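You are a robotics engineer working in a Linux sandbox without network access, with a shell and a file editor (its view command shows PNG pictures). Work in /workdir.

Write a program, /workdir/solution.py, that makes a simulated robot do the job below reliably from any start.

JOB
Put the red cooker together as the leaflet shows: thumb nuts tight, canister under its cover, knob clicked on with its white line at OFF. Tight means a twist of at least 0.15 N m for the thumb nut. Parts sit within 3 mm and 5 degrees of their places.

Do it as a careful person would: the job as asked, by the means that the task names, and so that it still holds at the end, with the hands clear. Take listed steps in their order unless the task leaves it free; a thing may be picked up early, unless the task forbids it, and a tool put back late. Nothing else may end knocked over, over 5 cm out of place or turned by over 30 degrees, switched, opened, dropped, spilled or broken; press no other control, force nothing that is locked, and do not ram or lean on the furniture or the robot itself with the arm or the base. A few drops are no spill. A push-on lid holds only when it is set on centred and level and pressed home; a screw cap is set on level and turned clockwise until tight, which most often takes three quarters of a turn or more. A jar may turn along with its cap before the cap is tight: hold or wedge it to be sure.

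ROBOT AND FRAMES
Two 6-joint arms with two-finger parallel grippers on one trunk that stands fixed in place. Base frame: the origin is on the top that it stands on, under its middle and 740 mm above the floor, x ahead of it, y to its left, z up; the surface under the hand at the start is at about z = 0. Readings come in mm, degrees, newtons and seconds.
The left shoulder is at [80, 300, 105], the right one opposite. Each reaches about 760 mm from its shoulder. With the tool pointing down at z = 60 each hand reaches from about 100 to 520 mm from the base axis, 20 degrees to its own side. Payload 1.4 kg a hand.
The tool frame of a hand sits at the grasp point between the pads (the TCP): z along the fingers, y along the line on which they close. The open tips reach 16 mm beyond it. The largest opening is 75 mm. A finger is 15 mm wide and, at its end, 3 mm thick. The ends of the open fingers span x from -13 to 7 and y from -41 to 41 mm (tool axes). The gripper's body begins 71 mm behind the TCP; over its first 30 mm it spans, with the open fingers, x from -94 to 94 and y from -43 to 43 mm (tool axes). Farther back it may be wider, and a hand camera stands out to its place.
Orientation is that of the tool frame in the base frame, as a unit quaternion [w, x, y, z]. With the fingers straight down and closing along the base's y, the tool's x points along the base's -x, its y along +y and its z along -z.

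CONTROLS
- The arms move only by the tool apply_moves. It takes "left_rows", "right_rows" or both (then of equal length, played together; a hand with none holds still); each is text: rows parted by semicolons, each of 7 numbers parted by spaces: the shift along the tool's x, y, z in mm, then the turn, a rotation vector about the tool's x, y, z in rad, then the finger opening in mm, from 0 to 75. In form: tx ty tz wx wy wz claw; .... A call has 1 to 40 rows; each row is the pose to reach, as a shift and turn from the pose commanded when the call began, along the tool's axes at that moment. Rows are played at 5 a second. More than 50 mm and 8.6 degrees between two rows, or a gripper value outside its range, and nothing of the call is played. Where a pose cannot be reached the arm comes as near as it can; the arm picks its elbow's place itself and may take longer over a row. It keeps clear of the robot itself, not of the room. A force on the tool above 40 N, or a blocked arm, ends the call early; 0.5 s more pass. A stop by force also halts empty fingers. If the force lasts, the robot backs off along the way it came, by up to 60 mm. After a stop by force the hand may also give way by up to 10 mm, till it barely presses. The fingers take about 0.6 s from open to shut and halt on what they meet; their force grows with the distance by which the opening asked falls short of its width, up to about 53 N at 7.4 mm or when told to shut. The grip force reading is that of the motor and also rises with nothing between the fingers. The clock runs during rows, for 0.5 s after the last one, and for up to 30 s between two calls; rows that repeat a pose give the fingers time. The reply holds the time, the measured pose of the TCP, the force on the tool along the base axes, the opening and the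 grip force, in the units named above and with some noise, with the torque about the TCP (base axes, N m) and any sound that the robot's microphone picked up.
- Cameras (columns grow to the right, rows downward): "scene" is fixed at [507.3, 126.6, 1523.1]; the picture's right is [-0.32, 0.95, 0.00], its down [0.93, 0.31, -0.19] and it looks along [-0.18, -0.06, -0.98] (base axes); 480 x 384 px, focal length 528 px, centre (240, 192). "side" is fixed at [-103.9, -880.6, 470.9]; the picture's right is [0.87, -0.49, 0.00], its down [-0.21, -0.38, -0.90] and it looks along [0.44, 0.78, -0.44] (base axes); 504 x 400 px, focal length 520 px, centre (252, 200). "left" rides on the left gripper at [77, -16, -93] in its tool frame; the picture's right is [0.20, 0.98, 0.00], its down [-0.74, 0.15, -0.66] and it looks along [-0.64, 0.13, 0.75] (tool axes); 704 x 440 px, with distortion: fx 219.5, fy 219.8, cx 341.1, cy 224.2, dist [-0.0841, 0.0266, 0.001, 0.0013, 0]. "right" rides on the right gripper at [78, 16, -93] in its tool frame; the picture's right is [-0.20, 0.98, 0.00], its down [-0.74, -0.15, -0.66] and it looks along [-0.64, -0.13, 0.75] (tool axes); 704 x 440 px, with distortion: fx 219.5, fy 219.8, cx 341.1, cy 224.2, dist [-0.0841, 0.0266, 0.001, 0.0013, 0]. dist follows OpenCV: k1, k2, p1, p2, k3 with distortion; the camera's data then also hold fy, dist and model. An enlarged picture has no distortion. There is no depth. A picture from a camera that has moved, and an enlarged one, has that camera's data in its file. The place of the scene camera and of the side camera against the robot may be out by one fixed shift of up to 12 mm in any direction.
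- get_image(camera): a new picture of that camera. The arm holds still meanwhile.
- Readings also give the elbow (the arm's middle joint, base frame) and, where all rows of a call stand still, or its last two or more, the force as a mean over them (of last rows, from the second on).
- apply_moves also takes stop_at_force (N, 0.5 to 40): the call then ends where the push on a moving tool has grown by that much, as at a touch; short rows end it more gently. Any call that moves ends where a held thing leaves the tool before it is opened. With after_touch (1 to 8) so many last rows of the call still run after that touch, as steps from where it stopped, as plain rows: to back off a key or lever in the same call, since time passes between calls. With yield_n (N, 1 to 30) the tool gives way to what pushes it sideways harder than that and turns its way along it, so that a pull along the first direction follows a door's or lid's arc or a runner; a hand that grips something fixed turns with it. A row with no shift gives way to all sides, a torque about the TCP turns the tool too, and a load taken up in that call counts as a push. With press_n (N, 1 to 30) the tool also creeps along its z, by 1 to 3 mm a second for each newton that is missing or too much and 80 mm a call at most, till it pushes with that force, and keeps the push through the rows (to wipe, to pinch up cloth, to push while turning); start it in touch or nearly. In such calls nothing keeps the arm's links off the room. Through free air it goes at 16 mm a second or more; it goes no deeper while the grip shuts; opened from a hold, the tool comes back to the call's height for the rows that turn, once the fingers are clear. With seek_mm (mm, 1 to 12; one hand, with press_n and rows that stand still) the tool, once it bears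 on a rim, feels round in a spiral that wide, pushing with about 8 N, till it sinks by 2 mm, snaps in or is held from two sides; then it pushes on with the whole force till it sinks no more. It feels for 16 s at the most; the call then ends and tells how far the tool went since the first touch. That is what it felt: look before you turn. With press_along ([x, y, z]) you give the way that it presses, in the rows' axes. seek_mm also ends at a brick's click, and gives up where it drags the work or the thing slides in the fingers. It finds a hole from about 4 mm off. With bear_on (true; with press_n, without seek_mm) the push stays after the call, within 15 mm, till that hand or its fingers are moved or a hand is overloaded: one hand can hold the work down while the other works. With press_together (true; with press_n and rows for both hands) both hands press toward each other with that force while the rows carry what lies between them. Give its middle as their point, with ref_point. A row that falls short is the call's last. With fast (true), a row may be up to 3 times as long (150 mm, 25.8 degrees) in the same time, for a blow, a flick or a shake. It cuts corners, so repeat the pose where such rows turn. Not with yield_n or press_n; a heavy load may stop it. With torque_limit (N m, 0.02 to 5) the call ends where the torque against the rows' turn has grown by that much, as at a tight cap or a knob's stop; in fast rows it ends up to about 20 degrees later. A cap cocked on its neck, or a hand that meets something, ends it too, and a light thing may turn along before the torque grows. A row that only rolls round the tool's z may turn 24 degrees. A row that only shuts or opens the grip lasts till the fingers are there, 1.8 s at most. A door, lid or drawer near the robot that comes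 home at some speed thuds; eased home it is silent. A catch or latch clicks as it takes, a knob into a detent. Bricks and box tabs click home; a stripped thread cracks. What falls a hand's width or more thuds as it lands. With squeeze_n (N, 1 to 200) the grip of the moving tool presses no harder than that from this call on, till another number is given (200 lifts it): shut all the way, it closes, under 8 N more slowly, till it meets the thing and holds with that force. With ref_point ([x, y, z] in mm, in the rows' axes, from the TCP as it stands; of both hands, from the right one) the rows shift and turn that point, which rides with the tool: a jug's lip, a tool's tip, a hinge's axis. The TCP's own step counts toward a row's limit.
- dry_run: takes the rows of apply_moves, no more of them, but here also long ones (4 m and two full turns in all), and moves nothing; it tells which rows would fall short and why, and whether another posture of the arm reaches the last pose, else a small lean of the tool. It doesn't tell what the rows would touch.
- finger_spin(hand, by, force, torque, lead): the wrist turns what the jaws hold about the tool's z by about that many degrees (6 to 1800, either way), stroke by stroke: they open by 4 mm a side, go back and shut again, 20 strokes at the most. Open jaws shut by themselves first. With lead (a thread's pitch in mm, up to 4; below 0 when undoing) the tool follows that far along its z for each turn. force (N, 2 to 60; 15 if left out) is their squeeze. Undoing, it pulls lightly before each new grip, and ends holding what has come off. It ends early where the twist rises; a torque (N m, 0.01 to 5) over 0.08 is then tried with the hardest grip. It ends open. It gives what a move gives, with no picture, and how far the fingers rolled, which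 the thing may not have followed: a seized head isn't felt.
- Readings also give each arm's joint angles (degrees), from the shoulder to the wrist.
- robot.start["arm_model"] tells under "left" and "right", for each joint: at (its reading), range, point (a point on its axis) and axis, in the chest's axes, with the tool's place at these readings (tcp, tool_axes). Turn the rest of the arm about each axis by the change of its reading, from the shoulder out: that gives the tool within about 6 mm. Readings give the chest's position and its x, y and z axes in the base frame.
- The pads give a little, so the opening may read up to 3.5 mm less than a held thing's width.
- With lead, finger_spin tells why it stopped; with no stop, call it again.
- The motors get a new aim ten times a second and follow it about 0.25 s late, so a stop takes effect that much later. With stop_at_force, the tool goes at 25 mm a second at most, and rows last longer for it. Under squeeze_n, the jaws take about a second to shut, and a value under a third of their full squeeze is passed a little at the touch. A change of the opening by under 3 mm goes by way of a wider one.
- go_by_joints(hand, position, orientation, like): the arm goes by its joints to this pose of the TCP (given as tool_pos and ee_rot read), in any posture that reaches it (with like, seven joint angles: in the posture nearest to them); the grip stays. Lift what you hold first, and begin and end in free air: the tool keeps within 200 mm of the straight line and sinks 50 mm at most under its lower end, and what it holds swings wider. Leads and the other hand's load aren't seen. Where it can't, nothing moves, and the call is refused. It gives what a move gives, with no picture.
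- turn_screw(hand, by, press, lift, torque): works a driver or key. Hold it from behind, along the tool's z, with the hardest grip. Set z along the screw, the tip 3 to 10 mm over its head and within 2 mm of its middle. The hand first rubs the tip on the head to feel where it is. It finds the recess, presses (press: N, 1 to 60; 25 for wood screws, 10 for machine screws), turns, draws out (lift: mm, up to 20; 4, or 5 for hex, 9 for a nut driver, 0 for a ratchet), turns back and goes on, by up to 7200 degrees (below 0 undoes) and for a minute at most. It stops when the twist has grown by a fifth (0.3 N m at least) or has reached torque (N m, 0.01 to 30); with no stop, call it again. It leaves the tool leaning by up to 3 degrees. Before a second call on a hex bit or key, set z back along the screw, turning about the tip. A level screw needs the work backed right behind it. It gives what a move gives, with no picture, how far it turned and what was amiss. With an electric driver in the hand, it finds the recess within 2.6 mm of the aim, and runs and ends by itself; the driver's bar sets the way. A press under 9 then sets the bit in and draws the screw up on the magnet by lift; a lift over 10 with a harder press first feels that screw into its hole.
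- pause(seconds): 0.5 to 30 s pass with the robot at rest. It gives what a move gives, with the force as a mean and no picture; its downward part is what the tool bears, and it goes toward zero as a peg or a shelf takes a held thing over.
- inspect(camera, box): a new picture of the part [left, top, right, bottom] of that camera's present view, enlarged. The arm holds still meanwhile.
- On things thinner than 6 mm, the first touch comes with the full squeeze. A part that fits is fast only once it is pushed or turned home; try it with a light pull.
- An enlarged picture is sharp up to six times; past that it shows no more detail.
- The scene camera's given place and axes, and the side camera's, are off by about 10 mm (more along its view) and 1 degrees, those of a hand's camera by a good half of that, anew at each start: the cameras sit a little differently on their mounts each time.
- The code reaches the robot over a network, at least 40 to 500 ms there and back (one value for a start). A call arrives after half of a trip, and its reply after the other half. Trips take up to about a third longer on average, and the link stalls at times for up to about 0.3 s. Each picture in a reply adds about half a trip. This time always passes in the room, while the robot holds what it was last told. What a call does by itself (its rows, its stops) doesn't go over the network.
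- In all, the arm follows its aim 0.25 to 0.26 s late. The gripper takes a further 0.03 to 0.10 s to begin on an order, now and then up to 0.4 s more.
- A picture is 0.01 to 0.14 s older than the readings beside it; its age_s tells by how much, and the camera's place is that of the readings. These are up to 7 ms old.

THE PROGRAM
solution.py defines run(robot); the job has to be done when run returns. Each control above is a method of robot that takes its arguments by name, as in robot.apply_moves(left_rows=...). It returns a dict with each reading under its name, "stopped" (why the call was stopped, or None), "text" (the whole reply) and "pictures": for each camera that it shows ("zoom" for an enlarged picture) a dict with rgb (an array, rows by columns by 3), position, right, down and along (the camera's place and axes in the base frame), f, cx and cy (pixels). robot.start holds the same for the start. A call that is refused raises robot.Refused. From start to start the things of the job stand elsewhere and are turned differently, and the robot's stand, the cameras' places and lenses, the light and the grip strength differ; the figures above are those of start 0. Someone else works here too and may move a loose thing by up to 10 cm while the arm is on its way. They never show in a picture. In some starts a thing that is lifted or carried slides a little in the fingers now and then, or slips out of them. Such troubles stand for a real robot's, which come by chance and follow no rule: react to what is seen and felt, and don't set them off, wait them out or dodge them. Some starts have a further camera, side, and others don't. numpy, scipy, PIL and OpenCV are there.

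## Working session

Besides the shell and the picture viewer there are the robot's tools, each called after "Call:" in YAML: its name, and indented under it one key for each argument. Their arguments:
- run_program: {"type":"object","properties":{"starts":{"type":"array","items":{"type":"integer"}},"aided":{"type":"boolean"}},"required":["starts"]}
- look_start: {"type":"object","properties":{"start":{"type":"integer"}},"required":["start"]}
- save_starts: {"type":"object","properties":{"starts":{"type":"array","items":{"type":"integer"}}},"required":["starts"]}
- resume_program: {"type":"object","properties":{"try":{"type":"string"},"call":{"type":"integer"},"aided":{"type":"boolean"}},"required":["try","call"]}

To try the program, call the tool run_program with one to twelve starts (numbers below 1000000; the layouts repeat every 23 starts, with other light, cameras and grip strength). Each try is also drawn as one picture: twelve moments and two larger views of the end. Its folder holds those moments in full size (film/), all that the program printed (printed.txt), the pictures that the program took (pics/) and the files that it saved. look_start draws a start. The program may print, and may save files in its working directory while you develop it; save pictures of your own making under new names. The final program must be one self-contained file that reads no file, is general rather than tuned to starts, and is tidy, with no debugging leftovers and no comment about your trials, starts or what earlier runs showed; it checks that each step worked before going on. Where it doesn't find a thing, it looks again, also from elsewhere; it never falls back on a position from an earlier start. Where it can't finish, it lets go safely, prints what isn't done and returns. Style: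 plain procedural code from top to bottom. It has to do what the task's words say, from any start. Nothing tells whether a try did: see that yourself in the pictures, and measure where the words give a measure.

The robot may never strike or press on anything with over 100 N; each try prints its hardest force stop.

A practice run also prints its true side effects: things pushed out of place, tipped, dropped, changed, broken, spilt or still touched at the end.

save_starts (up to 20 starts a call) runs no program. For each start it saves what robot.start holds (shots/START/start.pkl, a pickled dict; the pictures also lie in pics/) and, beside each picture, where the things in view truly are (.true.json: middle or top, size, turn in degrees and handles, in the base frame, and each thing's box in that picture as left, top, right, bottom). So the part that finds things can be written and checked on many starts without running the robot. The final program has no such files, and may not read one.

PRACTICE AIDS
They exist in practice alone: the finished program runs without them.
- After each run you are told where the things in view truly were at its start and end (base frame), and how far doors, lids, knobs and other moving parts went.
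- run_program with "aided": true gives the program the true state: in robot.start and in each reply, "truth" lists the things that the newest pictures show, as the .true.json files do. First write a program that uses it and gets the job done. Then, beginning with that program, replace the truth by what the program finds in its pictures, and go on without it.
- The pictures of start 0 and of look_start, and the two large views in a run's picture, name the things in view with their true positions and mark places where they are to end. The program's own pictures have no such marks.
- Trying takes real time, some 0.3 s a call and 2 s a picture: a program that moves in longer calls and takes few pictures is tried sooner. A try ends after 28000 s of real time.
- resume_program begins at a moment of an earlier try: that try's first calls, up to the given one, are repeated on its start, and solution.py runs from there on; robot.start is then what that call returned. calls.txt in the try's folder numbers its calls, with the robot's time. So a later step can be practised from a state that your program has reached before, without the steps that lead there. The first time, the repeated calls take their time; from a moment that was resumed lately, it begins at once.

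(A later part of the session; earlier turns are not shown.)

```bash
cd /workdir && cat src/h_survey.py src/i_plan.py
```

```text
# ---------------------------------------------------------------- finding the parts

PITCH = 3.0
PLAN = np.stack(np.meshgrid(np.arange(10, 760, PITCH), np.arange(-750, 900, PITCH), 12, indexing='ij'), -1)[:, :, 0]
PARTS = [PAN, COVER, CANISTER, RING, NUT, CAP, PRONG, KNOB, BASE]
MAKING_WAY = [[np.array([bearing, 20, 40, 80, 90, 0.0]) for bearing in pair] for pair in ((50, -45), (-20, 50))]


def plan_index(points):
    index = ((points[:, :2] - PLAN[0, 0, :2]) / PITCH).round().astype(int)
    return tuple(np.clip(index, 0, np.array(PLAN.shape[:2]) - 1).T)


def blurred(layer, mm):
    return cv2.GaussianBlur(layer.astype(np.float32), (0, 0), mm / PITCH)


def table_colour(rgb):
    grey = rgb[np.ptp(rgb, axis=-1) < 0.25 * rgb.max(-1)]
    return np.percentile(grey, 60, axis=0) + 1 if len(grey) else np.full(3, 170.0)


def plan_view(view):
    """The picture laid onto the table's plan, in shares of the table's colour, and where the plan is in plain sight."""
    seen = carry(inv(view.T), PLAN)
    pixels = project(view, seen)
    rgb = cv2.remap(view.rgb, pixels.astype(np.float32), None, cv2.INTER_LINEAR, borderMode=cv2.BORDER_REPLICATE)
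    shown = (pixels > 0).all(-1) & (pixels < view.size).all(-1) & (norm(seen) < 2 * view.T[2, 3])
    shown[shown] = ~hidden(view.screens, seen[shown], np.zeros(3))
    if cell.cooker:
        shown &= abs(PLAN[..., 1] - cell.middle) < 620
        shown[shown] = ~hidden(merge(leaflet(), footings()).hulls, PLAN[shown] - [0, 0, 8], view.T[:3, 3])
    return rgb / table_colour(rgb[shown]), shown


def painted(rgb, paint):
    """How surely each pixel has this paint, from 0 to 1."""
    r, g, b = np.moveaxis(rgb + 0.02, -1, 0)
    brightest, darkest = np.max([r, g, b], 0), np.min([r, g, b], 0)
    grey = darkest / brightest - 0.7
    excess = {'red': np.minimum(r - g, 2 * (r - 2 * g + b)) / r - 0.08,
              'brass': np.minimum(g - b, 2 * (2 * g - r - b)) / g - 0.1,
              'blue': (b - r) / b - 0.18,
              'black': np.minimum(0.85 - brightest, 2 * grey) * 0.6,
              'steel': np.minimum(brightest - 0.5, grey)}[paint]
    return np.clip(excess / 0.15, 0, 1).astype(np.float32)


def clues(rgb, shown, kind):
    """Points of the plan where a patch has a part's paint and size, the likeliest first."""
    layer = painted(rgb, kind.paint)
    if kind.paint == 'steel':
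        light = rgb.mean(-1)
        layer = np.minimum(10 * abs(blurred(light, 2) - blurred(light, 5)), 1) * cv2.erode(layer, np.ones((3, 3)))
    if kind.radius < 50:
        stripes = [cv2.morphologyEx(cv2.dilate(layer, np.ones(thick)), cv2.MORPH_OPEN, np.ones(long))
                   for thick, long in (((1, 3), (35, 1)), ((3, 1), (1, 35)))]
        patches = cv2.morphologyEx(layer, cv2.MORPH_OPEN, cv2.getStructuringElement(cv2.MORPH_ELLIPSE, (27, 27)))
        layer = np.maximum(layer - np.maximum(patches, 0.8 * np.max(stripes, 0)), 0)
    heat = blurred(layer * shown, (0.28 if kind is PRONG else 0.45) * kind.radius)
    peaks = (heat >= cv2.dilate(heat, np.ones((9, 9)))) & (heat > 0.06)
    return PLAN[peaks][np.argsort(-heat[peaks])]


def paint_share(view, kind, T):
    outline = cv2.convexHull(project(view, carry(inv(view.T) @ T, kind.corners)).astype(np.int32))
    inside = cv2.fillConvexPoly(np.zeros(view.rgb.shape[:2], np.uint8), outline, 1) > 0
    return painted(view.rgb[inside] / table_colour(view.rgb[~inside]), kind.paint).sum() / max(inside.sum(), 1)


def identify(arm, kind, clue):
    """Fit a part in each way it can lie to an enlarged picture of the clue. Gives score and pose of the best proven."""
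    eye = eye_of(arm)[:3, 3]

    def on_ray(point, z):
        return eye + (point - eye) * (z - eye[2]) / (point[2] - eye[2])

    ground = FLOOR if over_cooker(on_ray(clue, 75)) else 0 if kind is COOKER else BOARD / 2
    view = snap(arm, clue[None], 1.3 * kind.radius + 15)
    reach, found = 0.3 * kind.radius + 9, []
    for rest in kind.rests:
        m = moved(showing(kind, rest), rest)
        start = shift(*on_ray(clue, ground + m.points[:, 2].mean())[:2], ground)
        yaws = np.arange(0, kind.period if tilt_of(rest) < 1 else 360, 15 if kind.radius < 35 else 7.5)
        lean = 8 if kind.radius < 35 else 1.5
        fit = sight(view, m, [start @ turn(2, a) for a in yaws], reach, stiffness((reach, reach, reach / 3), (lean, lean, 10)), keep=6)
        T = shift(*on_ray(fit.T[:3, 3], np.clip(fit.T[2, 3], ground - 4, ground + 8))) @ turn(2, yaw_of(fit.T)) @ rest
        if kind is PAN:
            T = T @ inv(fit.T) @ by_holes(view, fit.T)
        screened = hidden(view.screens, carry(inv(view.T) @ T, kind.shape.points), np.zeros(3)).mean()
        if screened < 0.5 and paint_share(view, kind, T) > 0.25:
            score = fit.score - 0.05 * (tilt_of(rest) > 1) - 0.12 * (screened > 0.25 and kind.radius < 50)
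            found.append(((score - kind.proof) * fit.length, score, T))
    return max(found, key=lambda f: f[0], default=(0.0, 0.0, EYE))[1:]


def missing(kind):
    return kind.count - sum(thing.kind is kind for thing in cell.things)


def search(arm, kinds, on_cooker=False):
    """Look over all that a camera shows for the things that are missing, and note where the table is bare."""
    view = snap(arm, carry(eye_of(arm), [[-170, -110, 100], [170, 110, 100]]))
    rgb, shown = plan_view(view)
    light = blurred(rgb.mean(-1), 4)
    cell.bare |= shown & (np.hypot(*np.gradient(light)) < 0.01) & (painted(rgb, 'steel') > 0.5) & (light > 0.75)

    def strike_off(thing):
        outline = wrapped(placed_balls(thing.T, np.c_[thing.kind.corners, np.full(len(thing.kind.corners), 5)]))
        shown[shown] = ~hidden(outline.hulls, PLAN[shown] - [0, 0, 6], view.T[:3, 3])

    for thing in cell.things:
        if not (on_cooker and (thing.kind is COOKER or thing.kind is PAN and thing.place is not None)):
            strike_off(thing)
    for kind in filter(missing, kinds):
        for clue in clues(rgb, shown, kind)[:3 if kind.radius > 50 else 7 + missing(kind)]:
            if missing(kind) and shown[plan_index(clue[None])][0]:
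                score, T = identify(arm, kind, clue)
                if score > kind.proof and all(norm(middle_of(t) - carry(T, kind.middle)) > 20 for t in cell.things):
                    cell.things.append(make_thing(kind, T))
                    strike_off(cell.things[-1])


def find_cooker():
    for bearing in 0, 40, -20:
        for arm in cell.arms:
            park(arm, [bearing])
        search(None, [COOKER])
        if cell.things:
            cell.cooker, cell.middle = cell.things[0], middle_of(cell.things[0])[1]
            cell.foot = np.clip(carry(cell.cooker.T, COOKER.corners)[:, 0].max() + 15, 500, 530)
            return
    raise Setback('the cooker is not to be seen')


def follow_cooker():
    """See with the scene camera whether the cooker has been moved."""
    view, m = snap(None, carry(cell.cooker.T, COOKER.corners), 60), assembly()
    trust = stiffness((100, 100, 1), (0.5, 0.5, 10))
    still = sight(view, m, [cell.cooker.T], 3, trust, keep=1)
    gone = sight(view, m, [cell.cooker.T @ turn(2, a) for a in range(-20, 21, 2)], 110, trust)
    if gone.score > still.score + 0.1:
        set_cooker(gone.T)


def survey(kinds, closely=True):
    """Find the missing parts of these kinds: with the scene camera while the arms make way in turn, then with the hands'."""
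    for arm in cell.arms:
        park(arm)
    follow_cooker()
    search(None, kinds)
    if mounted():
        search(None, kinds, on_cooker=True)
    for postures in MAKING_WAY:
        if any(map(missing, kinds)):
            for arm, q in sorted(zip(cell.arms, postures), key=lambda pair: pair[1][0]):
                if min(room(arm, q, bulk(arm), obstacles())) > 20:
                    travel(arm, q, 40)
            search(None, kinds)
    for arm in cell.arms:
        for q in [np.array([bearing, *bend, 90, 0.0]) for bend in ((-25, 95, 82), (15, 45, 82)) for bearing in (-60, 0, 60)]:
            if closely and not all(map(loose, kinds)) and min(room(arm, q, bulk(arm), obstacles(), alone=True)) > 20:
                park(other(arm))
                travel(arm, q, 40)
                search(arm, kinds, on_cooker=True)


# ---------------------------------------------------------------- choosing hands and grips

def wide_gap(kind, T, width):
    """How far the fingers open to get round a part at pose T."""
    return np.minimum(75.0, width + kind.play + (0 if over_cooker(T[:3, 3]) else 9))


def strain(arm, poses, rise):
    """How awkward each tool pose is, together with a straight rise from it. Infinite if out of reach."""
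    q = joints_at(arm, np.stack([poses, shift(z=rise) @ poses]))
    spare = leeway(q).min(0) - [0, 0, 6, 0, 0, 2]
    cost = (np.maximum(0, 1 - spare / [10, 10, 30, 10, 10, 20]) ** 2).sum(-1) * 3 + ((q[0, ..., 4] - 90) / 45) ** 2
    for failed in arm.failures:
        cost = cost + 3 * np.exp(-(((poses - failed)[..., :2, :] * [3, 3, 3, 0.03]) ** 2).sum((-1, -2)))
    return np.where((spare.min(-1) > 1.5) & (poses[..., 2, 2] < -0.3), cost + (poses[..., 2, 1] / 0.3) ** 2, np.inf)


def crowding(arm, T, gap, packed):
    """How tight a tool pose is for the arm. Infinite if it would touch anything."""
    hand = hand_balls(arm.side, gap)
    outer, own = room(arm, joints_at(arm, T), hand, packed, alone=True)
    if outer < -1.5 or own < 0:
        return np.inf
    body = clearance(placed_balls(T, hand[hand[:, 2] < -40]), packed)
    return max(0, 1 - outer / 3) + 2 * max(0, 1 - body / 14) + max(0, 1 - own / 12)


def grip_costs(arm, kind, T, grips, rise, gaps=None, packed=None, sweep=0):
    """For each grip, the cost of holding a part at pose T with it, and the best of the poses that look like T.

    With a sweep, the hand also has to be able to turn the part clockwise by so many of its periods.
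    """
    alike = T @ kind.spins
    poses = alike[:, None] @ grips
    costs = strain(arm, poses, rise)
    if packed is not None:
        for spin, grip in zip(*np.nonzero(np.isfinite(costs))):
            costs[spin, grip] += crowding(arm, poses[spin, grip], gaps[grip], packed)
    costs = np.max([np.roll(costs, k, 0) for k in range(sweep + 1)], 0)
    return costs.min(0), alike[costs.argmin(0)]


def lift_of(kind, T):
    """How far a part has to rise straight to come free."""
    return kind.entry + 10 if kind is PRONG or carry(T, kind.corners)[:, 2].max() > 70 else 12


def ground_under(kind, T):
    """The plane of the table or board on which a part lies."""
    return np.array([[0, 0, 1, 2 - min(carry(T, kind.corners)[:, 2].min(), BOARD)]])


def pick_costs(arm, thing, T, grips, widths):
    kind = thing.kind
    packed = obstacles(without=[thing], extra=hulls_at(kind.shape, T) * (kind is not RING) + [ground_under(kind, T)])
    return grip_costs(arm, kind, T, grips, lift_of(kind, T), wide_gap(kind, T, widths), packed)


def put_costs(arm, thing, T, seated, grips, widths, gone=()):
    """At a seat, the hand must not lean so far that its camera cannot look down on the work."""
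    kind = thing.kind
    costs, ends = grip_costs(arm, kind, T, grips, kind.entry + 9 if seated else 12, widths + kind.play,
                             obstacles([thing, *gone], [ground_under(kind, T)]), 3 if seated and kind is NUT else 0)
    return np.where(seated & (grips[:, 2, 0] < -0.6), np.inf, costs), ends


def tipping(kind, costs):
    """For each grip, the least cost of putting a part down with the hand leaning as for a nearby grip, and that grip."""
    tips = abs(LEANS[:, None] - LEANS)
    table = costs.reshape(-1, 1, len(LEANS)) + np.where(tips <= kind.tip, (tips / 12) ** 2, np.inf)
    return table.min(-1).ravel(), (table.argmin(-1) + len(LEANS) * np.arange(len(table))[:, None]).ravel()


def plan_carry(thing, start, end, seated):
    """The best arm and grip to take a thing from start to end in one go."""
    kind, plans = thing.kind, [Record(cost=np.inf)]
    for arm in cell.arms:
        picks, puts = [grip_costs(arm, kind, T, kind.grips, 0)[0] for T in (start, end)]
        to_pick = np.isfinite(picks + (puts if seated else tipping(kind, puts)[0]))
        to_put = to_pick if seated else np.isfinite(puts + tipping(kind, picks)[0])
        if to_pick.any():
            starts = np.array([start] * len(picks))
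            picks[to_pick], starts[to_pick] = pick_costs(arm, thing, start, kind.grips[to_pick], kind.widths[to_pick])
            puts[to_put] = put_costs(arm, thing, end, seated, kind.grips[to_put], kind.widths[to_put])[0]
            puts, leans = (puts, range(len(puts))) if seated else tipping(kind, puts)
            costs = picks + puts + kind.dislike
            k = costs.argmin()
            plans.append(Record(cost=costs[k], thing=thing, arm=arm, start=starts[k], end=end, seated=seated, seat=None,
                                grip=kind.grips[k], width=kind.widths[k], tipped=kind.grips[leans[k]] @ inv(kind.grips[k])))
    return min(plans, key=lambda plan: plan.cost)


def free_spots(thing, rest):
    """Poses at which a thing can lie in this way on the table or a board, where these were seen to be bare."""
    kind, spots = thing.kind, []
    packed = obstacles(without=[thing])
    reach = np.r_[np.ptp(carry(rest, kind.corners), axis=0)[:2] / 2 + 12, 0]
    patch = np.stack(np.meshgrid(*[np.linspace(-r, r, int(r / 4) + 1) for r in reach]), -1).reshape(-1, 3)
    for x in range(130, 521, 30):
        for y in middle_of(cell.cooker)[1] + np.arange(-510, 511, 30):
            for yaw in range(0, kind.period if tilt_of(rest) < 1 else 360, 45):
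                T = shift(x, y) @ turn(2, yaw)
                balls = np.c_[carry(shift(z=12) @ T, patch), np.full(len(patch), 10)]
                if cell.bare[plan_index(balls)].all() and clearance(balls, packed) > 0:
                    spots.append(shift(z=BOARD / 2) @ T @ rest)
    return spots


def plan_relay(thing, goal, rest):
    """The best way to lay a thing on a free spot from where either hand can take it on.

    From upright it goes on to the goal, and from its side to upright.
    """
    kind, grips, widths, upright = thing.kind, thing.kind.grips, thing.kind.widths, tilt_of(rest) < 1
    picks = np.array([pick_costs(arm, thing, thing.T, grips, widths)[0] for arm in cell.arms]) + kind.dislike
    if upright:
        onward = np.array([put_costs(arm, thing, goal, True, grips, widths)[0] for arm in cell.arms]) + kind.dislike
    else:
        onward = np.where(grips[:, 2, 2] < -0.45, 0, np.inf)
    best, spots, hopes = Record(cost=np.inf), free_spots(thing, rest), []
    for T in spots:
        there = np.array([grip_costs(arm, kind, T, grips, 15)[0] for arm in cell.arms])
        hopes.append((picks + [tipping(kind, c)[0] for c in there]).min() + (there + onward).min()
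                     + norm(T[:3, 3] - thing.T[:3, 3]) / 1000)
    for rank, k in enumerate(np.argsort(hopes)[:30]):
        if hopes[k] + 0.1 * rank + 0.3 >= best.cost:
            break
        plan = plan_carry(thing, thing.T, spots[k], False)
        if plan.cost < best.cost:
            plan.cost += (np.array([pick_costs(arm, thing, spots[k], grips, widths)[0] for arm in cell.arms]) + onward).min()
            best = min(best, plan, key=lambda p: p.cost)
    best.cost += 2 if upright else 12
    return best


def plan_prongs(seats):
    """The first move of the cheapest series that fills the sockets. A prong may go from socket to socket."""
    holders = [holder_of(PRONG, seat) for seat in seats] + loose(PRONG)
    poses = [thing.T if thing else cell.cooker.T @ seats[k] for k, thing in enumerate(holders)]
    things = [thing or make_thing(PRONG, T) for thing, T in zip(holders, poses)]
    picks = [[pick_costs(arm, thing, thing.T, PRONG.grips, PRONG.widths)[0] for arm in cell.arms] for thing in things]
    puts = [[put_costs(arm, thing, thing.T, True, PRONG.grips, PRONG.widths, loose(PRONG))[0] for arm in cell.arms]
            for thing in things[:4]]
    moves = (np.array(picks)[:, None] + puts + PRONG.dislike).min((2, 3)) + 2
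    queue, done = [(0.0, [bool(thing) for thing in holders], [])], set()
    best = (sum(queue[0][1][:4]), 0.0, [])
    while queue:
        cost, filled, series = heapq.heappop(queue)
        best = max(best, (sum(filled[:4]), -cost, series))
        if tuple(filled) not in done:
            done.add(tuple(filled))
            for a, b in np.argwhere(np.isfinite(moves)).tolist():
                in_the_way = [k for k in np.flatnonzero(filled) if norm(middle_of(things[k]) - middle_of(things[b])) < 50]
                if filled[a] and not filled[b] and set(in_the_way) <= {a}:
                    after = [(full and k != a) or k == b for k, full in enumerate(filled)]
                    heapq.heappush(queue, (cost + moves[a, b], after, series + [(a, b)]))
    if not best[2]:
        return Record(cost=np.inf)
    a, b = best[2][0]
    plan = plan_carry(holders[a], poses[a], poses[b], True)
    plan.seat = seats[b]
    return plan


def plan_step(kind, seats):
    """The next move that brings a loose part to an empty seat, or nearer to it. One that is already at a seat goes first."""
    pairs = [(thing, seat) for thing in loose(kind) for seat in seats if not holder_of(kind, seat)]
    begun = [(thing, seat) for thing, seat in pairs if (off_seat(kind, thing.T, seat) < [11, 30, 7]).all()]
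    plans = [plan_prongs(seats)] if kind is PRONG and not begun else []
    for thing, seat in [] if plans else begun or pairs:
        end = cell.cooker.T @ seat
        plans.append(plan_carry(thing, shift(z=max(0, (thing.T - end)[2, 3])) @ end if begun else thing.T, end, True))
        plans[-1].seat = seat
    for rest, worth in zip(kind.rests, (3, 20)):
        if not begun and min(plan.cost for plan in plans) > (20 if kind is PRONG else worth):
            plans.append(plan_relay(pairs[0][0], cell.cooker.T @ pairs[0][1], rest))
    return min(plans, key=lambda plan: plan.cost)
```

```bash
cd /workdir && cat src/j_job.py
```

```text
# ---------------------------------------------------------------- close looks

TILTS = [turn(2, a) @ turn(0, 16) @ turn(2, -a) for a in range(0, 360, 60)]


def level(T, kind):
    """The pose set upright about the part's middle."""
    return shift(*carry(T, kind.middle)) @ turn(2, yaw_of(T)) @ shift(*-kind.middle)


def unrolled(T):
    """A canister's pose, rolled about its axis until its z points up as far as it can."""
    return T @ turn(1, np.degrees(np.arctan2(T[2, 0], T[2, 2])))


def viewpoint(arm, kind, T, grip, height):
    """Joint angles from which to look at a part: over its grip, but aside where it would show edge-on."""
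    return hover(arm, T @ grip @ shift(y=-40 * arm.side * on_edge(kind, T) * abs(grip[1, 1])), height)


def look_at(arm, thing, reach):
    """Find a thing's pose with a hand's camera, within reach mm of where it is thought to be."""
    kind, centre = thing.kind, shift(*thing.kind.middle)
    if thing.place is not None or (reach > 6 and over_cooker(thing.T[:3, 3])):
        look_at_cooker(arm, shift(*carry(inv(cell.cooker.T), thing.T[:3, 3])), min(reach, 10), thing)
    if thing.place is not None:
        return
    view = snap(arm, carry(thing.T, kind.corners), reach + 4)
    swings, trust = [EYE], stiffness(reach, 8)
    if reach > 6:
        swings += [shift(z=7), shift(z=-7), *[D for D in TILTS if not on_edge(kind, thing.T)]]
        swings += [turn(2, a) for a in (-8, -3, 3, 8) if kind.period != ROUND]
        swings += [D @ turn(2, 180) for D in swings if kind.period == 360]
    if on_edge(kind, thing.T):
        trust = stiffness(reach, (2, 2, 8)) if reach > 6 else stiffness(2, 1)
    guesses = [thing.T @ centre @ D @ inv(centre) for D in swings]
    m, behind = showing(kind, thing.T), [t for t in (cell.cooker, *mounted()) if t is not thing]
    fit = sight(view, m, guesses, reach, trust, behind, keep=len(guesses) // 3 + 2)
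    if kind is CANISTER:
        fit.T = unrolled(fit.T)
    if tilt_of(fit.T) < 25 and not on_edge(kind, thing.T):
        upright = sight(view, m, [level(fit.T, kind)], 2, stiffness(5, (0.7, 0.7, 5)), behind, keep=1)
        fit = upright if upright.score > fit.score - 0.05 else fit
    if fit.score < (0.38 if reach > 6 else 0.3):
        forget(thing)
        raise Setback(f'the {kind.name} is not where it was')
    thing.T = by_holes(view, fit.T, behind) if kind is PAN and reach > 6 else fit.T


def holds(arm):
    return max(arm.width - 5, 1.2) < finger_gap(arm) < arm.width + 3


def look_in_hand(arm, also=np.zeros((0, 3))):
    """Find how the held thing lies in the fingers. Gives the picture, which also takes in the further points.

    The farther it would have slid or swung, the more clearly the picture has to say so.
    """
    kind, pads, behind = arm.held.kind, tool(arm) @ shift(z=9.5), [cell.cooker, *mounted()]
    if not holds(arm):
        raise Setback(f'the {kind.name} is not in the fingers')
    was, pinched = tool(arm) @ arm.steady_grip, tool(arm) @ arm.first_grip
    view = snap(arm, np.r_[carry(was, kind.corners), also], 10)
    depth = 16 - carry(arm.first_grip, kind.corners)[:, 2].min()
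    sunk = [shift(z=-drop) @ pinched for drop in np.arange(0, np.clip(depth - 1, 1, 21), 5)]
    swung = [pads @ turn(1, a) @ inv(pads) @ was for a in (0, -5, 5, -12, 12)]
    kept = sight(view, kind.shape, [was], 1, stiffness(0.6, 0.5), behind, keep=0)

    def credit(fit):
        mm, degrees = norm(carry(fit.T, kind.middle) - carry(was, kind.middle)), angle_of(inv(was) @ fit.T)
        doubt = 0.04 + min(mm / 150, 0.08) + min(degrees / 40, 0.2)
        return fit.score if fit is kept else fit.score * min(fit.length / (0.9 * kept.length + 1), 1) - doubt

    fit = max(kept, sight(view, kind.shape, [was] + sunk, 8, stiffness(3, 1.5), behind),
              sight(view, kind.shape, swung, 8, stiffness(3, 4), behind), key=credit)
    if fit.score < (0.15 if kind.paint == 'black' else 0.25):
        arm.grip = arm.steady_grip = arm.first_grip
        raise Setback(f'the {kind.name} does not lie in the fingers as it should')
    arm.grip = inv(tool(arm)) @ (was @ unrolled(inv(was) @ fit.T) if kind is CANISTER else fit.T)
    if fit is not kept:
        arm.steady_grip = arm.grip
    return view


def in_pan(points):
    return abs(points[..., :2]).max(-1) < 106


def look_at_cooker(arm, seat, reach, screen):
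    """Find the cooker's pose as this arm has it in its present posture, past the thing that screens the seat."""
    m = assembly()
    broad = screen.kind is PAN or screen.kind is COVER
    if not broad:
        m = portion(m, lambda points: in_pan(points) == in_pan(seat[:3, 3]))
    view = snap(arm, carry(cell.cooker.T, m.points), 5)
    depth = 1.5 if broad else reach / 2
    guesses = [cell.cooker.T @ seat @ shift(z=h) for h in (0, -depth, depth)]
    fit = sight(view, moved(m, inv(seat)), guesses, reach, stiffness((reach, reach, depth), (0.5, 0.5, 1)), [screen])
    if 0 < fit.score < 0.25:
        raise Setback('the cooker is not where it was')
    set_cooker(fit.T @ inv(seat))


def look_at_seat(arm, seat, reach):
    """Find the held thing and the cooker, and then, close up, the very feature that is to take the thing."""
    thing, kind = arm.held, arm.held.kind
    look_at_cooker(arm, seat, reach, thing)
    view = look_in_hand(arm, carry(cell.cooker.T @ seat, kind.corners))
    if kind.radius < 50:
        guide = next(t for t in (cell.cooker, *mounted()) if t.kind is kind.guide)
        m = moved(guide.kind.shape, inv(cell.cooker.T @ seat) @ guide.T)
        m = portion(m, lambda points: norm(points[:, :2]) < kind.radius)
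        fit = sight(view, m, [cell.cooker.T @ seat], 1, stiffness((1.2, 1.2, 0.05), 0.02),
                    [t for t in (thing, *mounted()) if t is not guide], keep=0)
        set_cooker(fit.T @ inv(seat))


def off_seat(kind, T, seat):
    """How far a part at pose T is from its seat: sideways, upward at its highest corner, and in degrees."""
    D = inv(cell.cooker.T @ seat) @ T
    twist = 0 if kind.period == ROUND else wrap(yaw_of(D), kind.period)
    D = unrolled(D) if kind is CANISTER else D
    return np.array([norm((carry(D, kind.middle) - kind.middle)[:2]), (carry(D, kind.corners) - kind.corners)[:, 2].max(),
                     np.hypot(twist, tilt_of(D))])


def entered(kind, T, seat):
    """Whether a part at pose T has gone into its seat, or as far onto its peg as it goes freely."""
    return (off_seat(kind, T, seat) < [5, 0.45 * kind.proud + 0.55 * kind.entry, 6]).all()


def sits(arm, thing, seat):
    """Whether a hand's camera shows the thing in its seat."""
    kind = thing.kind
    thing.T = cell.cooker.T @ seat
    look_at_cooker(arm, seat, 5, thing)
    thing.T = cell.cooker.T @ seat
    view = snap(arm, carry(thing.T, kind.corners), 12)
    m, behind = showing(kind, thing.T), [cell.cooker, *mounted()]
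    home = sight(view, m, [thing.T], 1, stiffness(1, 0.5), behind, keep=0)
    astray = sight(view, m, [thing.T @ shift(z=h) for h in (0, kind.entry / 2, kind.entry)], 6, stiffness(5, 6), behind)
    fit = astray if astray.score * min(astray.length / (home.length + 1), 1) > home.score + 0.1 else home
    thing.T = fit.T
    limits = [3 + kind.radius / 100, min(0.6 * kind.entry, 2 + kind.radius / 20), 4]
    return fit.score > 0.25 and (off_seat(kind, thing.T, seat) < limits).all()


# ---------------------------------------------------------------- picking up and putting down

def sink(arm, goal, step, push, steer=False):
    """Lower the tool onto a pose in steps, until it is there or bears on something and lags by push mm. Gives the height left."""
    height = left = tool(arm)[2, 3] - goal[2, 3]
    bears = False
    while left > 0.6 and left - height < (push if bears else 3 * push):
        height = height - 2 if left - height > 2 else max(height - step, min(height - 2, 0))
        miss = glide(arm, shift(z=height) @ goal, 4)
        bears, left = left - height + miss[2] < 0.6 or push_on(arm) > 9, height - miss[2]
        if steer and miss[2] > -2:
            make_up(arm, miss * [0.7, 0.7, 0])
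    return left


def rise(arm, height):
    """Go straight up, as far as the joints allow."""
    start = tool(arm)
    follow(arm, [above(arm, start, h) for h in np.linspace(0, height, int(height / 5) + 2)[1:]], 10)


def grasp(plan):
    arm, thing, kind = plan.arm, plan.thing, plan.thing.kind
    depth = carry(thing.T, kind.corners)[:, 2].max() - carry(thing.T @ plan.grip, [0, 0, 16])[2]
    near = above(arm, thing.T @ plan.grip, min(depth, 20) + 8)
    if on_edge(kind, thing.T):
        travel(arm, near)
    settle(arm, pose_at(arm, near))
    look_at(arm, thing, 5)
    if sink(arm, thing.T @ plan.grip, 8, 4, steer=True) > 5:
        raise Setback(f'the fingers do not get round the {kind.name}')
    arm.width = plan.width
    set_gap(arm, 0, squeeze_n=200)
    if not holds(arm):
        raise Setback(f'the fingers missed the {kind.name}')
    grip = inv(tool(arm)) @ thing.T
    pinch = grip @ plan.grip
    squared = shift(pinch[0, 3], 0, pinch[2, 3]) @ swing(pinch[:3, 1], EYE[1, :3]) @ shift(*-pinch[:3, 3]) @ grip
    arm.grip = arm.steady_grip = arm.first_grip = squared
    arm.held, thing.place = thing, None


def lift(arm):
    rise(arm, lift_of(arm.held.kind, arm.held.T) + 15)
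    look_in_hand(arm)


def best_spin(plan):
    """Which of the ways to set the held thing at the plan's end suits the hand best."""
    arm = plan.arm
    for grip in inv(arm.grip), plan.grip:
        cost, end = put_costs(arm, plan.thing, plan.end, plan.seated, (plan.tipped @ grip)[None], np.array([arm.width]))
        if cost[0] < np.inf:
            return inv(plan.end) @ end[0]
    raise Setback(f'there is no room to put the {plan.thing.kind.name} down')


def let_go(arm):
    thing = arm.held
    thing.T = tool(arm) @ arm.grip
    set_gap(arm, arm.width + thing.kind.play)
    arm.held = None


def set_down(plan, by_sight=True):
    arm = plan.arm
    end = plan.end @ best_spin(plan) @ plan.tipped
    travel(arm, hover(arm, end @ inv(arm.grip), 34))
    if by_sight:
        look_in_hand(arm)
    goal = end @ inv(arm.grip)
    settle(arm, shift(z=16) @ goal)
    sink(arm, shift(z=-12) @ goal, 4, 3.5)
    let_go(arm)
    rise(arm, 40)


# ---------------------------------------------------------------- fitting a part

TIGHT = 0.24
NUDGES = np.array([(0, 0), (0, 0), (-1, 0), (0, 1), (0, -1), (1, 0), (-1, 1), (-1, -1), (1, 1), (1, -1), (-2, 0), (2, 0), (0, 2), (0, -2)])


def engage(arm, seat):
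    """Lower the held thing into its seat. Where it stays on the rim, lift it and try again a little aside."""
    thing, kind = arm.held, arm.held.kind

    def goal(height, nudge=(0, 0)):
        return cell.cooker.T @ seat @ shift(*nudge, height) @ inv(arm.grip)

    if kind is PAN:
        inward = unit((cell.cooker.T - goal(0))[:2, 3])
        travel(arm, hover(arm, shift(*55 * inward) @ goal(0), 50))
    else:
        travel(arm, hover(arm, goal(0), kind.peek + 16))
    look_at_seat(arm, seat, 10)
    for nudge in NUDGES * kind.slop:
        settle(arm, pose_at(arm, above(arm, goal(0), kind.peek)))
        look_at_seat(arm, seat, 3)
        swoop(arm, goal(kind.entry + 2.5, nudge), 0.45 if kind.radius < 50 else 0.7)
        sink(arm, goal(kind.proud - 2, nudge), 6, 3.5)
        unloaded = cell.cooker.T
        look_at_cooker(arm, seat, 4, thing)
        look_in_hand(arm)
        if entered(kind, tool(arm) @ arm.grip, seat):
            return
        set_cooker(unloaded)
        rise(arm, kind.peek - 4)
    raise Setback(f'the {kind.name} does not go into its place')


def twist_on(arm):
    """The torque with which the work holds against a clockwise turn."""
    return cell.reply[arm.name + '_moment'][2]


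def stroke_range(arm, nut, seat, grip):
    """The angles about the stud, from the first to the last, through which the hand can turn a nut."""
    packed = obstacles(without=[nut])

    def fits(a):
        T = cell.cooker.T @ seat @ turn(2, a) @ grip
        return strain(arm, T, 8) + crowding(arm, T, 26 + NUT.play, packed) < 7

    first = last = 0
    for _ in range(10):
        last -= 15 * (first - last < 150 and fits(last - 15))
        first += 15 * (first - last < 150 and fits(first + 15))
    return first, min(last, first - 30)


def screw(arm, seat, grip):
    """Run the held nut down its stud, stroke by stroke with a light grip, and tighten it with a hard one."""
    nut, upright = arm.held, cell.cooker.T @ seat
    first, last = stroke_range(arm, nut, seat, grip)
    centres = {a: (tool(arm) @ arm.grip)[:3, 3] for a in (first, last)}

    def pose(a):
        centre = centres[last] + (centres[first] - centres[last]) * (a - last) / (first - last)
        return shift(*centre - upright[:3, 3]) @ upright @ turn(2, a)

    def sweep(a, b, gap, wait, hold=grip, **options):
        arm.gap = gap
        way = [pose(c) @ hold for c in [a] * wait + list(np.linspace(a, b, int(abs(b - a) / 15.1) + 2)[1:]) + [b]]
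        if not follow(arm, joints_at(arm, np.array(way)), 60, fast=True, **options):
            raise Setback(f'the {arm.name} arm was held up')
        return way[-1][:3, 3] - tool(arm)[:3, 3]

    def find_centre(a):
        nut.T = pose(a)
        look_at(arm, nut, 6)
        centres[a] = middle_of(nut) - NUT.middle

    nut.T, arm.held = tool(arm) @ arm.grip, None
    sweep(0, last, 0, 0, inv(arm.grip), squeeze_n=18)
    idle, wide = [0.08], arm.width + NUT.play
    for stroke in range(int(360 * (NUT.proud + 3) / (first - last)) + 4):
        if stroke % 4 == 0:
            set_gap(arm, wide)
            find_centre(last)
        miss = sweep(last, first, wide, 3)
        make_up(arm, 0.8 * miss)
        if stroke % 4 == 0:
            find_centre(first)
        if stroke % 4 == 0 or norm(miss) > 2:
            sweep(first, first, wide, 0)
        sweep(first, first - 2.5, 0, 3, squeeze_n=200)
        a, twists = first - 2.5, [twist_on(arm) - np.median(idle)]
        while 0.08 < twists[-1] < TIGHT and len(twists) < 14:
            sweep(a, a - 1.2, 0, 0)
            a -= 1.2
            twists.append(twist_on(arm) - np.median(idle))
        if twists[-1] >= TIGHT or (len(twists) == 14 and np.median(twists[7:]) > 0.18):
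            set_gap(arm, wide)
            return
        idle.append(min(twist_on(arm), 0.16))
        sweep(a, last, 0, 0, squeeze_n=18)
    raise Setback('the thumb nut does not come tight')


def click_on(arm):
    """Press the held knob down its spindle until it snaps in, and let go of it."""
    start, arm.held.T, arm.held = tool(arm), tool(arm) @ arm.grip, None
    for depth in range(3, 19, 3):
        glide(arm, shift(z=-depth) @ start, 3)
        if 'snap' in cell.reply['text'] or push_on(arm) > 22:
            break
    glide(arm, tool(arm))
    set_gap(arm, arm.width + KNOB.play)


def insert(plan):
    """Fit the held thing, let go of it and see that it sits as it should."""
    arm, thing, kind = plan.arm, plan.thing, plan.thing.kind
    if plan.begun and kind.proud:
        seat = min(plan.seat @ kind.spins, key=lambda T: angle_of(inv(cell.cooker.T @ T) @ thing.T))
    else:
        lift(arm)
        seat = plan.seat @ best_spin(plan)
        engage(arm, seat)
    if kind is NUT:
        screw(arm, seat, plan.grip)
    elif kind is KNOB:
        click_on(arm)
    else:
        let_go(arm)
    rise(arm, 45 if kind is CANISTER else 28)
    thing.T = cell.cooker.T @ seat
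    if kind is PRONG:
        travel(arm, viewpoint(arm, kind, thing.T, plan.grip, 45))
    if not sits(arm, thing, seat):
        raise Setback(f'the {kind.name} does not sit in its place')
    thing.place = seat


def move_part(kind, seats):
    """Take one part to its seat, or to a better place on the way there."""
    set_cooker(shift(*cell.cooker.T[:2, 3]) @ turn(2, yaw_of(cell.cooker.T)))
    if not loose(kind):
        raise Setback(f'no {kind.name} is to be seen')
    for cell.berth in 3, -1, -5:
        plan = plan_step(kind, seats)
        if plan.cost < np.inf:
            break
    else:
        raise Setback(f'no hand can bring the {kind.name} to its place')
    arm, thing = plan.arm, plan.thing
    thing.T = plan.start
    park(other(arm))
    arm.gap = wide_gap(kind, thing.T, plan.width)
    travel(arm, viewpoint(arm, kind, thing.T, plan.grip, 55))
    look_at(arm, thing, 20)
    plan.begun = plan.seated and entered(kind, thing.T, plan.seat)
    if plan.begun and not kind.proud and sits(arm, thing, plan.seat):
        thing.place = plan.seat
    elif thing.place is not None or (norm((thing.T - plan.start)[:3, 3]) < 12 and angle_of(inv(thing.T) @ plan.start) < 8):
        grasp(plan)
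        if plan.seated:
            insert(plan)
        else:
            lift(arm)
            set_down(plan)


def stow(arm):
    """Set down what a hand still holds: where it came from, on the free spot that suits it best, or else just below."""
    thing, kind, grips = arm.held, arm.held.kind, inv(arm.grip)[None]
    spots = [T for rest in kind.rests for T in free_spots(thing, rest)]
    spots = [thing.T] * (kind is not PRONG) + sorted(spots, key=lambda T: grip_costs(arm, kind, T, grips, 15)[0][0])[:20]
    costs = [put_costs(arm, thing, T, False, grips, np.array([arm.width]))[0][0] + 3 * (T is not thing.T) for T in spots]
    if min(costs, default=np.inf) < np.inf:
        set_down(Record(arm=arm, thing=thing, end=spots[np.argmin(costs)], tipped=EYE, grip=grips[0], seated=False), False)
    else:
        sink(arm, shift(z=-tool(arm)[2, 3]) @ tool(arm), 6, 3.5)
        let_go(arm)
        rise(arm, 40)


def clear_hands():
    """Empty both hands and lift them clear."""
    ask('pause', seconds=1)
    for arm in cell.arms:
        if arm.held and not holds(arm):
            forget(arm.held)
            arm.held = None
        if arm.held:
            rise(arm, 30)
            stow(arm)
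        elif tool(arm)[2, 2] < -0.3:
            set_gap(arm, max(arm.gap, finger_gap(arm) + 8))
            rise(arm, 40)


def do_step(kind, seats):
    """Fill the seats. After a setback, clear the hands and look round anew."""
    upset = False
    for _ in range(5 * len(seats) + 6):
        try:
            if upset:
                clear_hands()
            if upset or missing(kind):
                survey([kind])
            upset = False
            move_part(kind, seats)
        except Setback as setback:
            print(f'Setback: {setback}.')
            upset = True
            for arm in cell.arms:
                arm.failures.append(tool(arm))
        if all(holder_of(kind, seat) for seat in seats):
            return True
    return False


def wake(robot):
    cell.robot, cell.lenses = robot, robot.start['pictures']
    cell.arms = [make_arm('left', 1), make_arm('right', -1)]
    cell.things, cell.fixtures, cell.cooker, cell.berth = [], [], None, 3
    cell.bare = np.zeros(PLAN.shape[:2], bool)
    cell.scene = cell.given_scene = make_view(cell.lenses['scene']).T
    take_readings(robot.start)
    for arm in cell.arms:
        arm.mount = arm.seen_mount = arm.given_mount = inv(read_pose(robot.start, arm)) @ make_view(cell.lenses[arm.name]).T
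        start_afresh(arm)


def get_ready():
    """Find the cooker and the parts, and calibrate the cameras and arms against the cooker."""
    find_cooker()
    for arm in cell.arms:
        park(arm)
    view = snap(None, carry(cell.cooker.T, COOKER.corners), 30)
    sightings = [(view, sight(view, COOKER.shape, [cell.cooker.T], 8, stiffness(25, 1.5)))]
    for arm in cell.arms[::-1]:
        park(other(arm))
        sightings = calibrate(arm, sightings)
    survey(PARTS, closely=False)
    cell.fixtures = [hulls_at(solid(rect(-8, 32, -7, 7), -8, 16), t.T)[0] for t in loose(PRONG) if on_edge(PRONG, t.T)]
    cell.fixtures += [hulls_at(solid(rect(-28, 28, -55, 55), -37, -12), t.T)[0] for t in loose(CANISTER)]


def run(robot):
    wake(robot)
    todo = list(STEPS)
    try:
        get_ready()
        while todo and do_step(*todo[0]):
            todo.pop(0)
        if todo:
            clear_hands()
        for arm in cell.arms:
            park(arm)
    except Setback as setback:
        print(f'Stopped: {setback}.')
    print('Not fitted: ' + ', '.join(kind.name for kind, _ in todo) + '.' if todo else 'The cooker is put together.')
```

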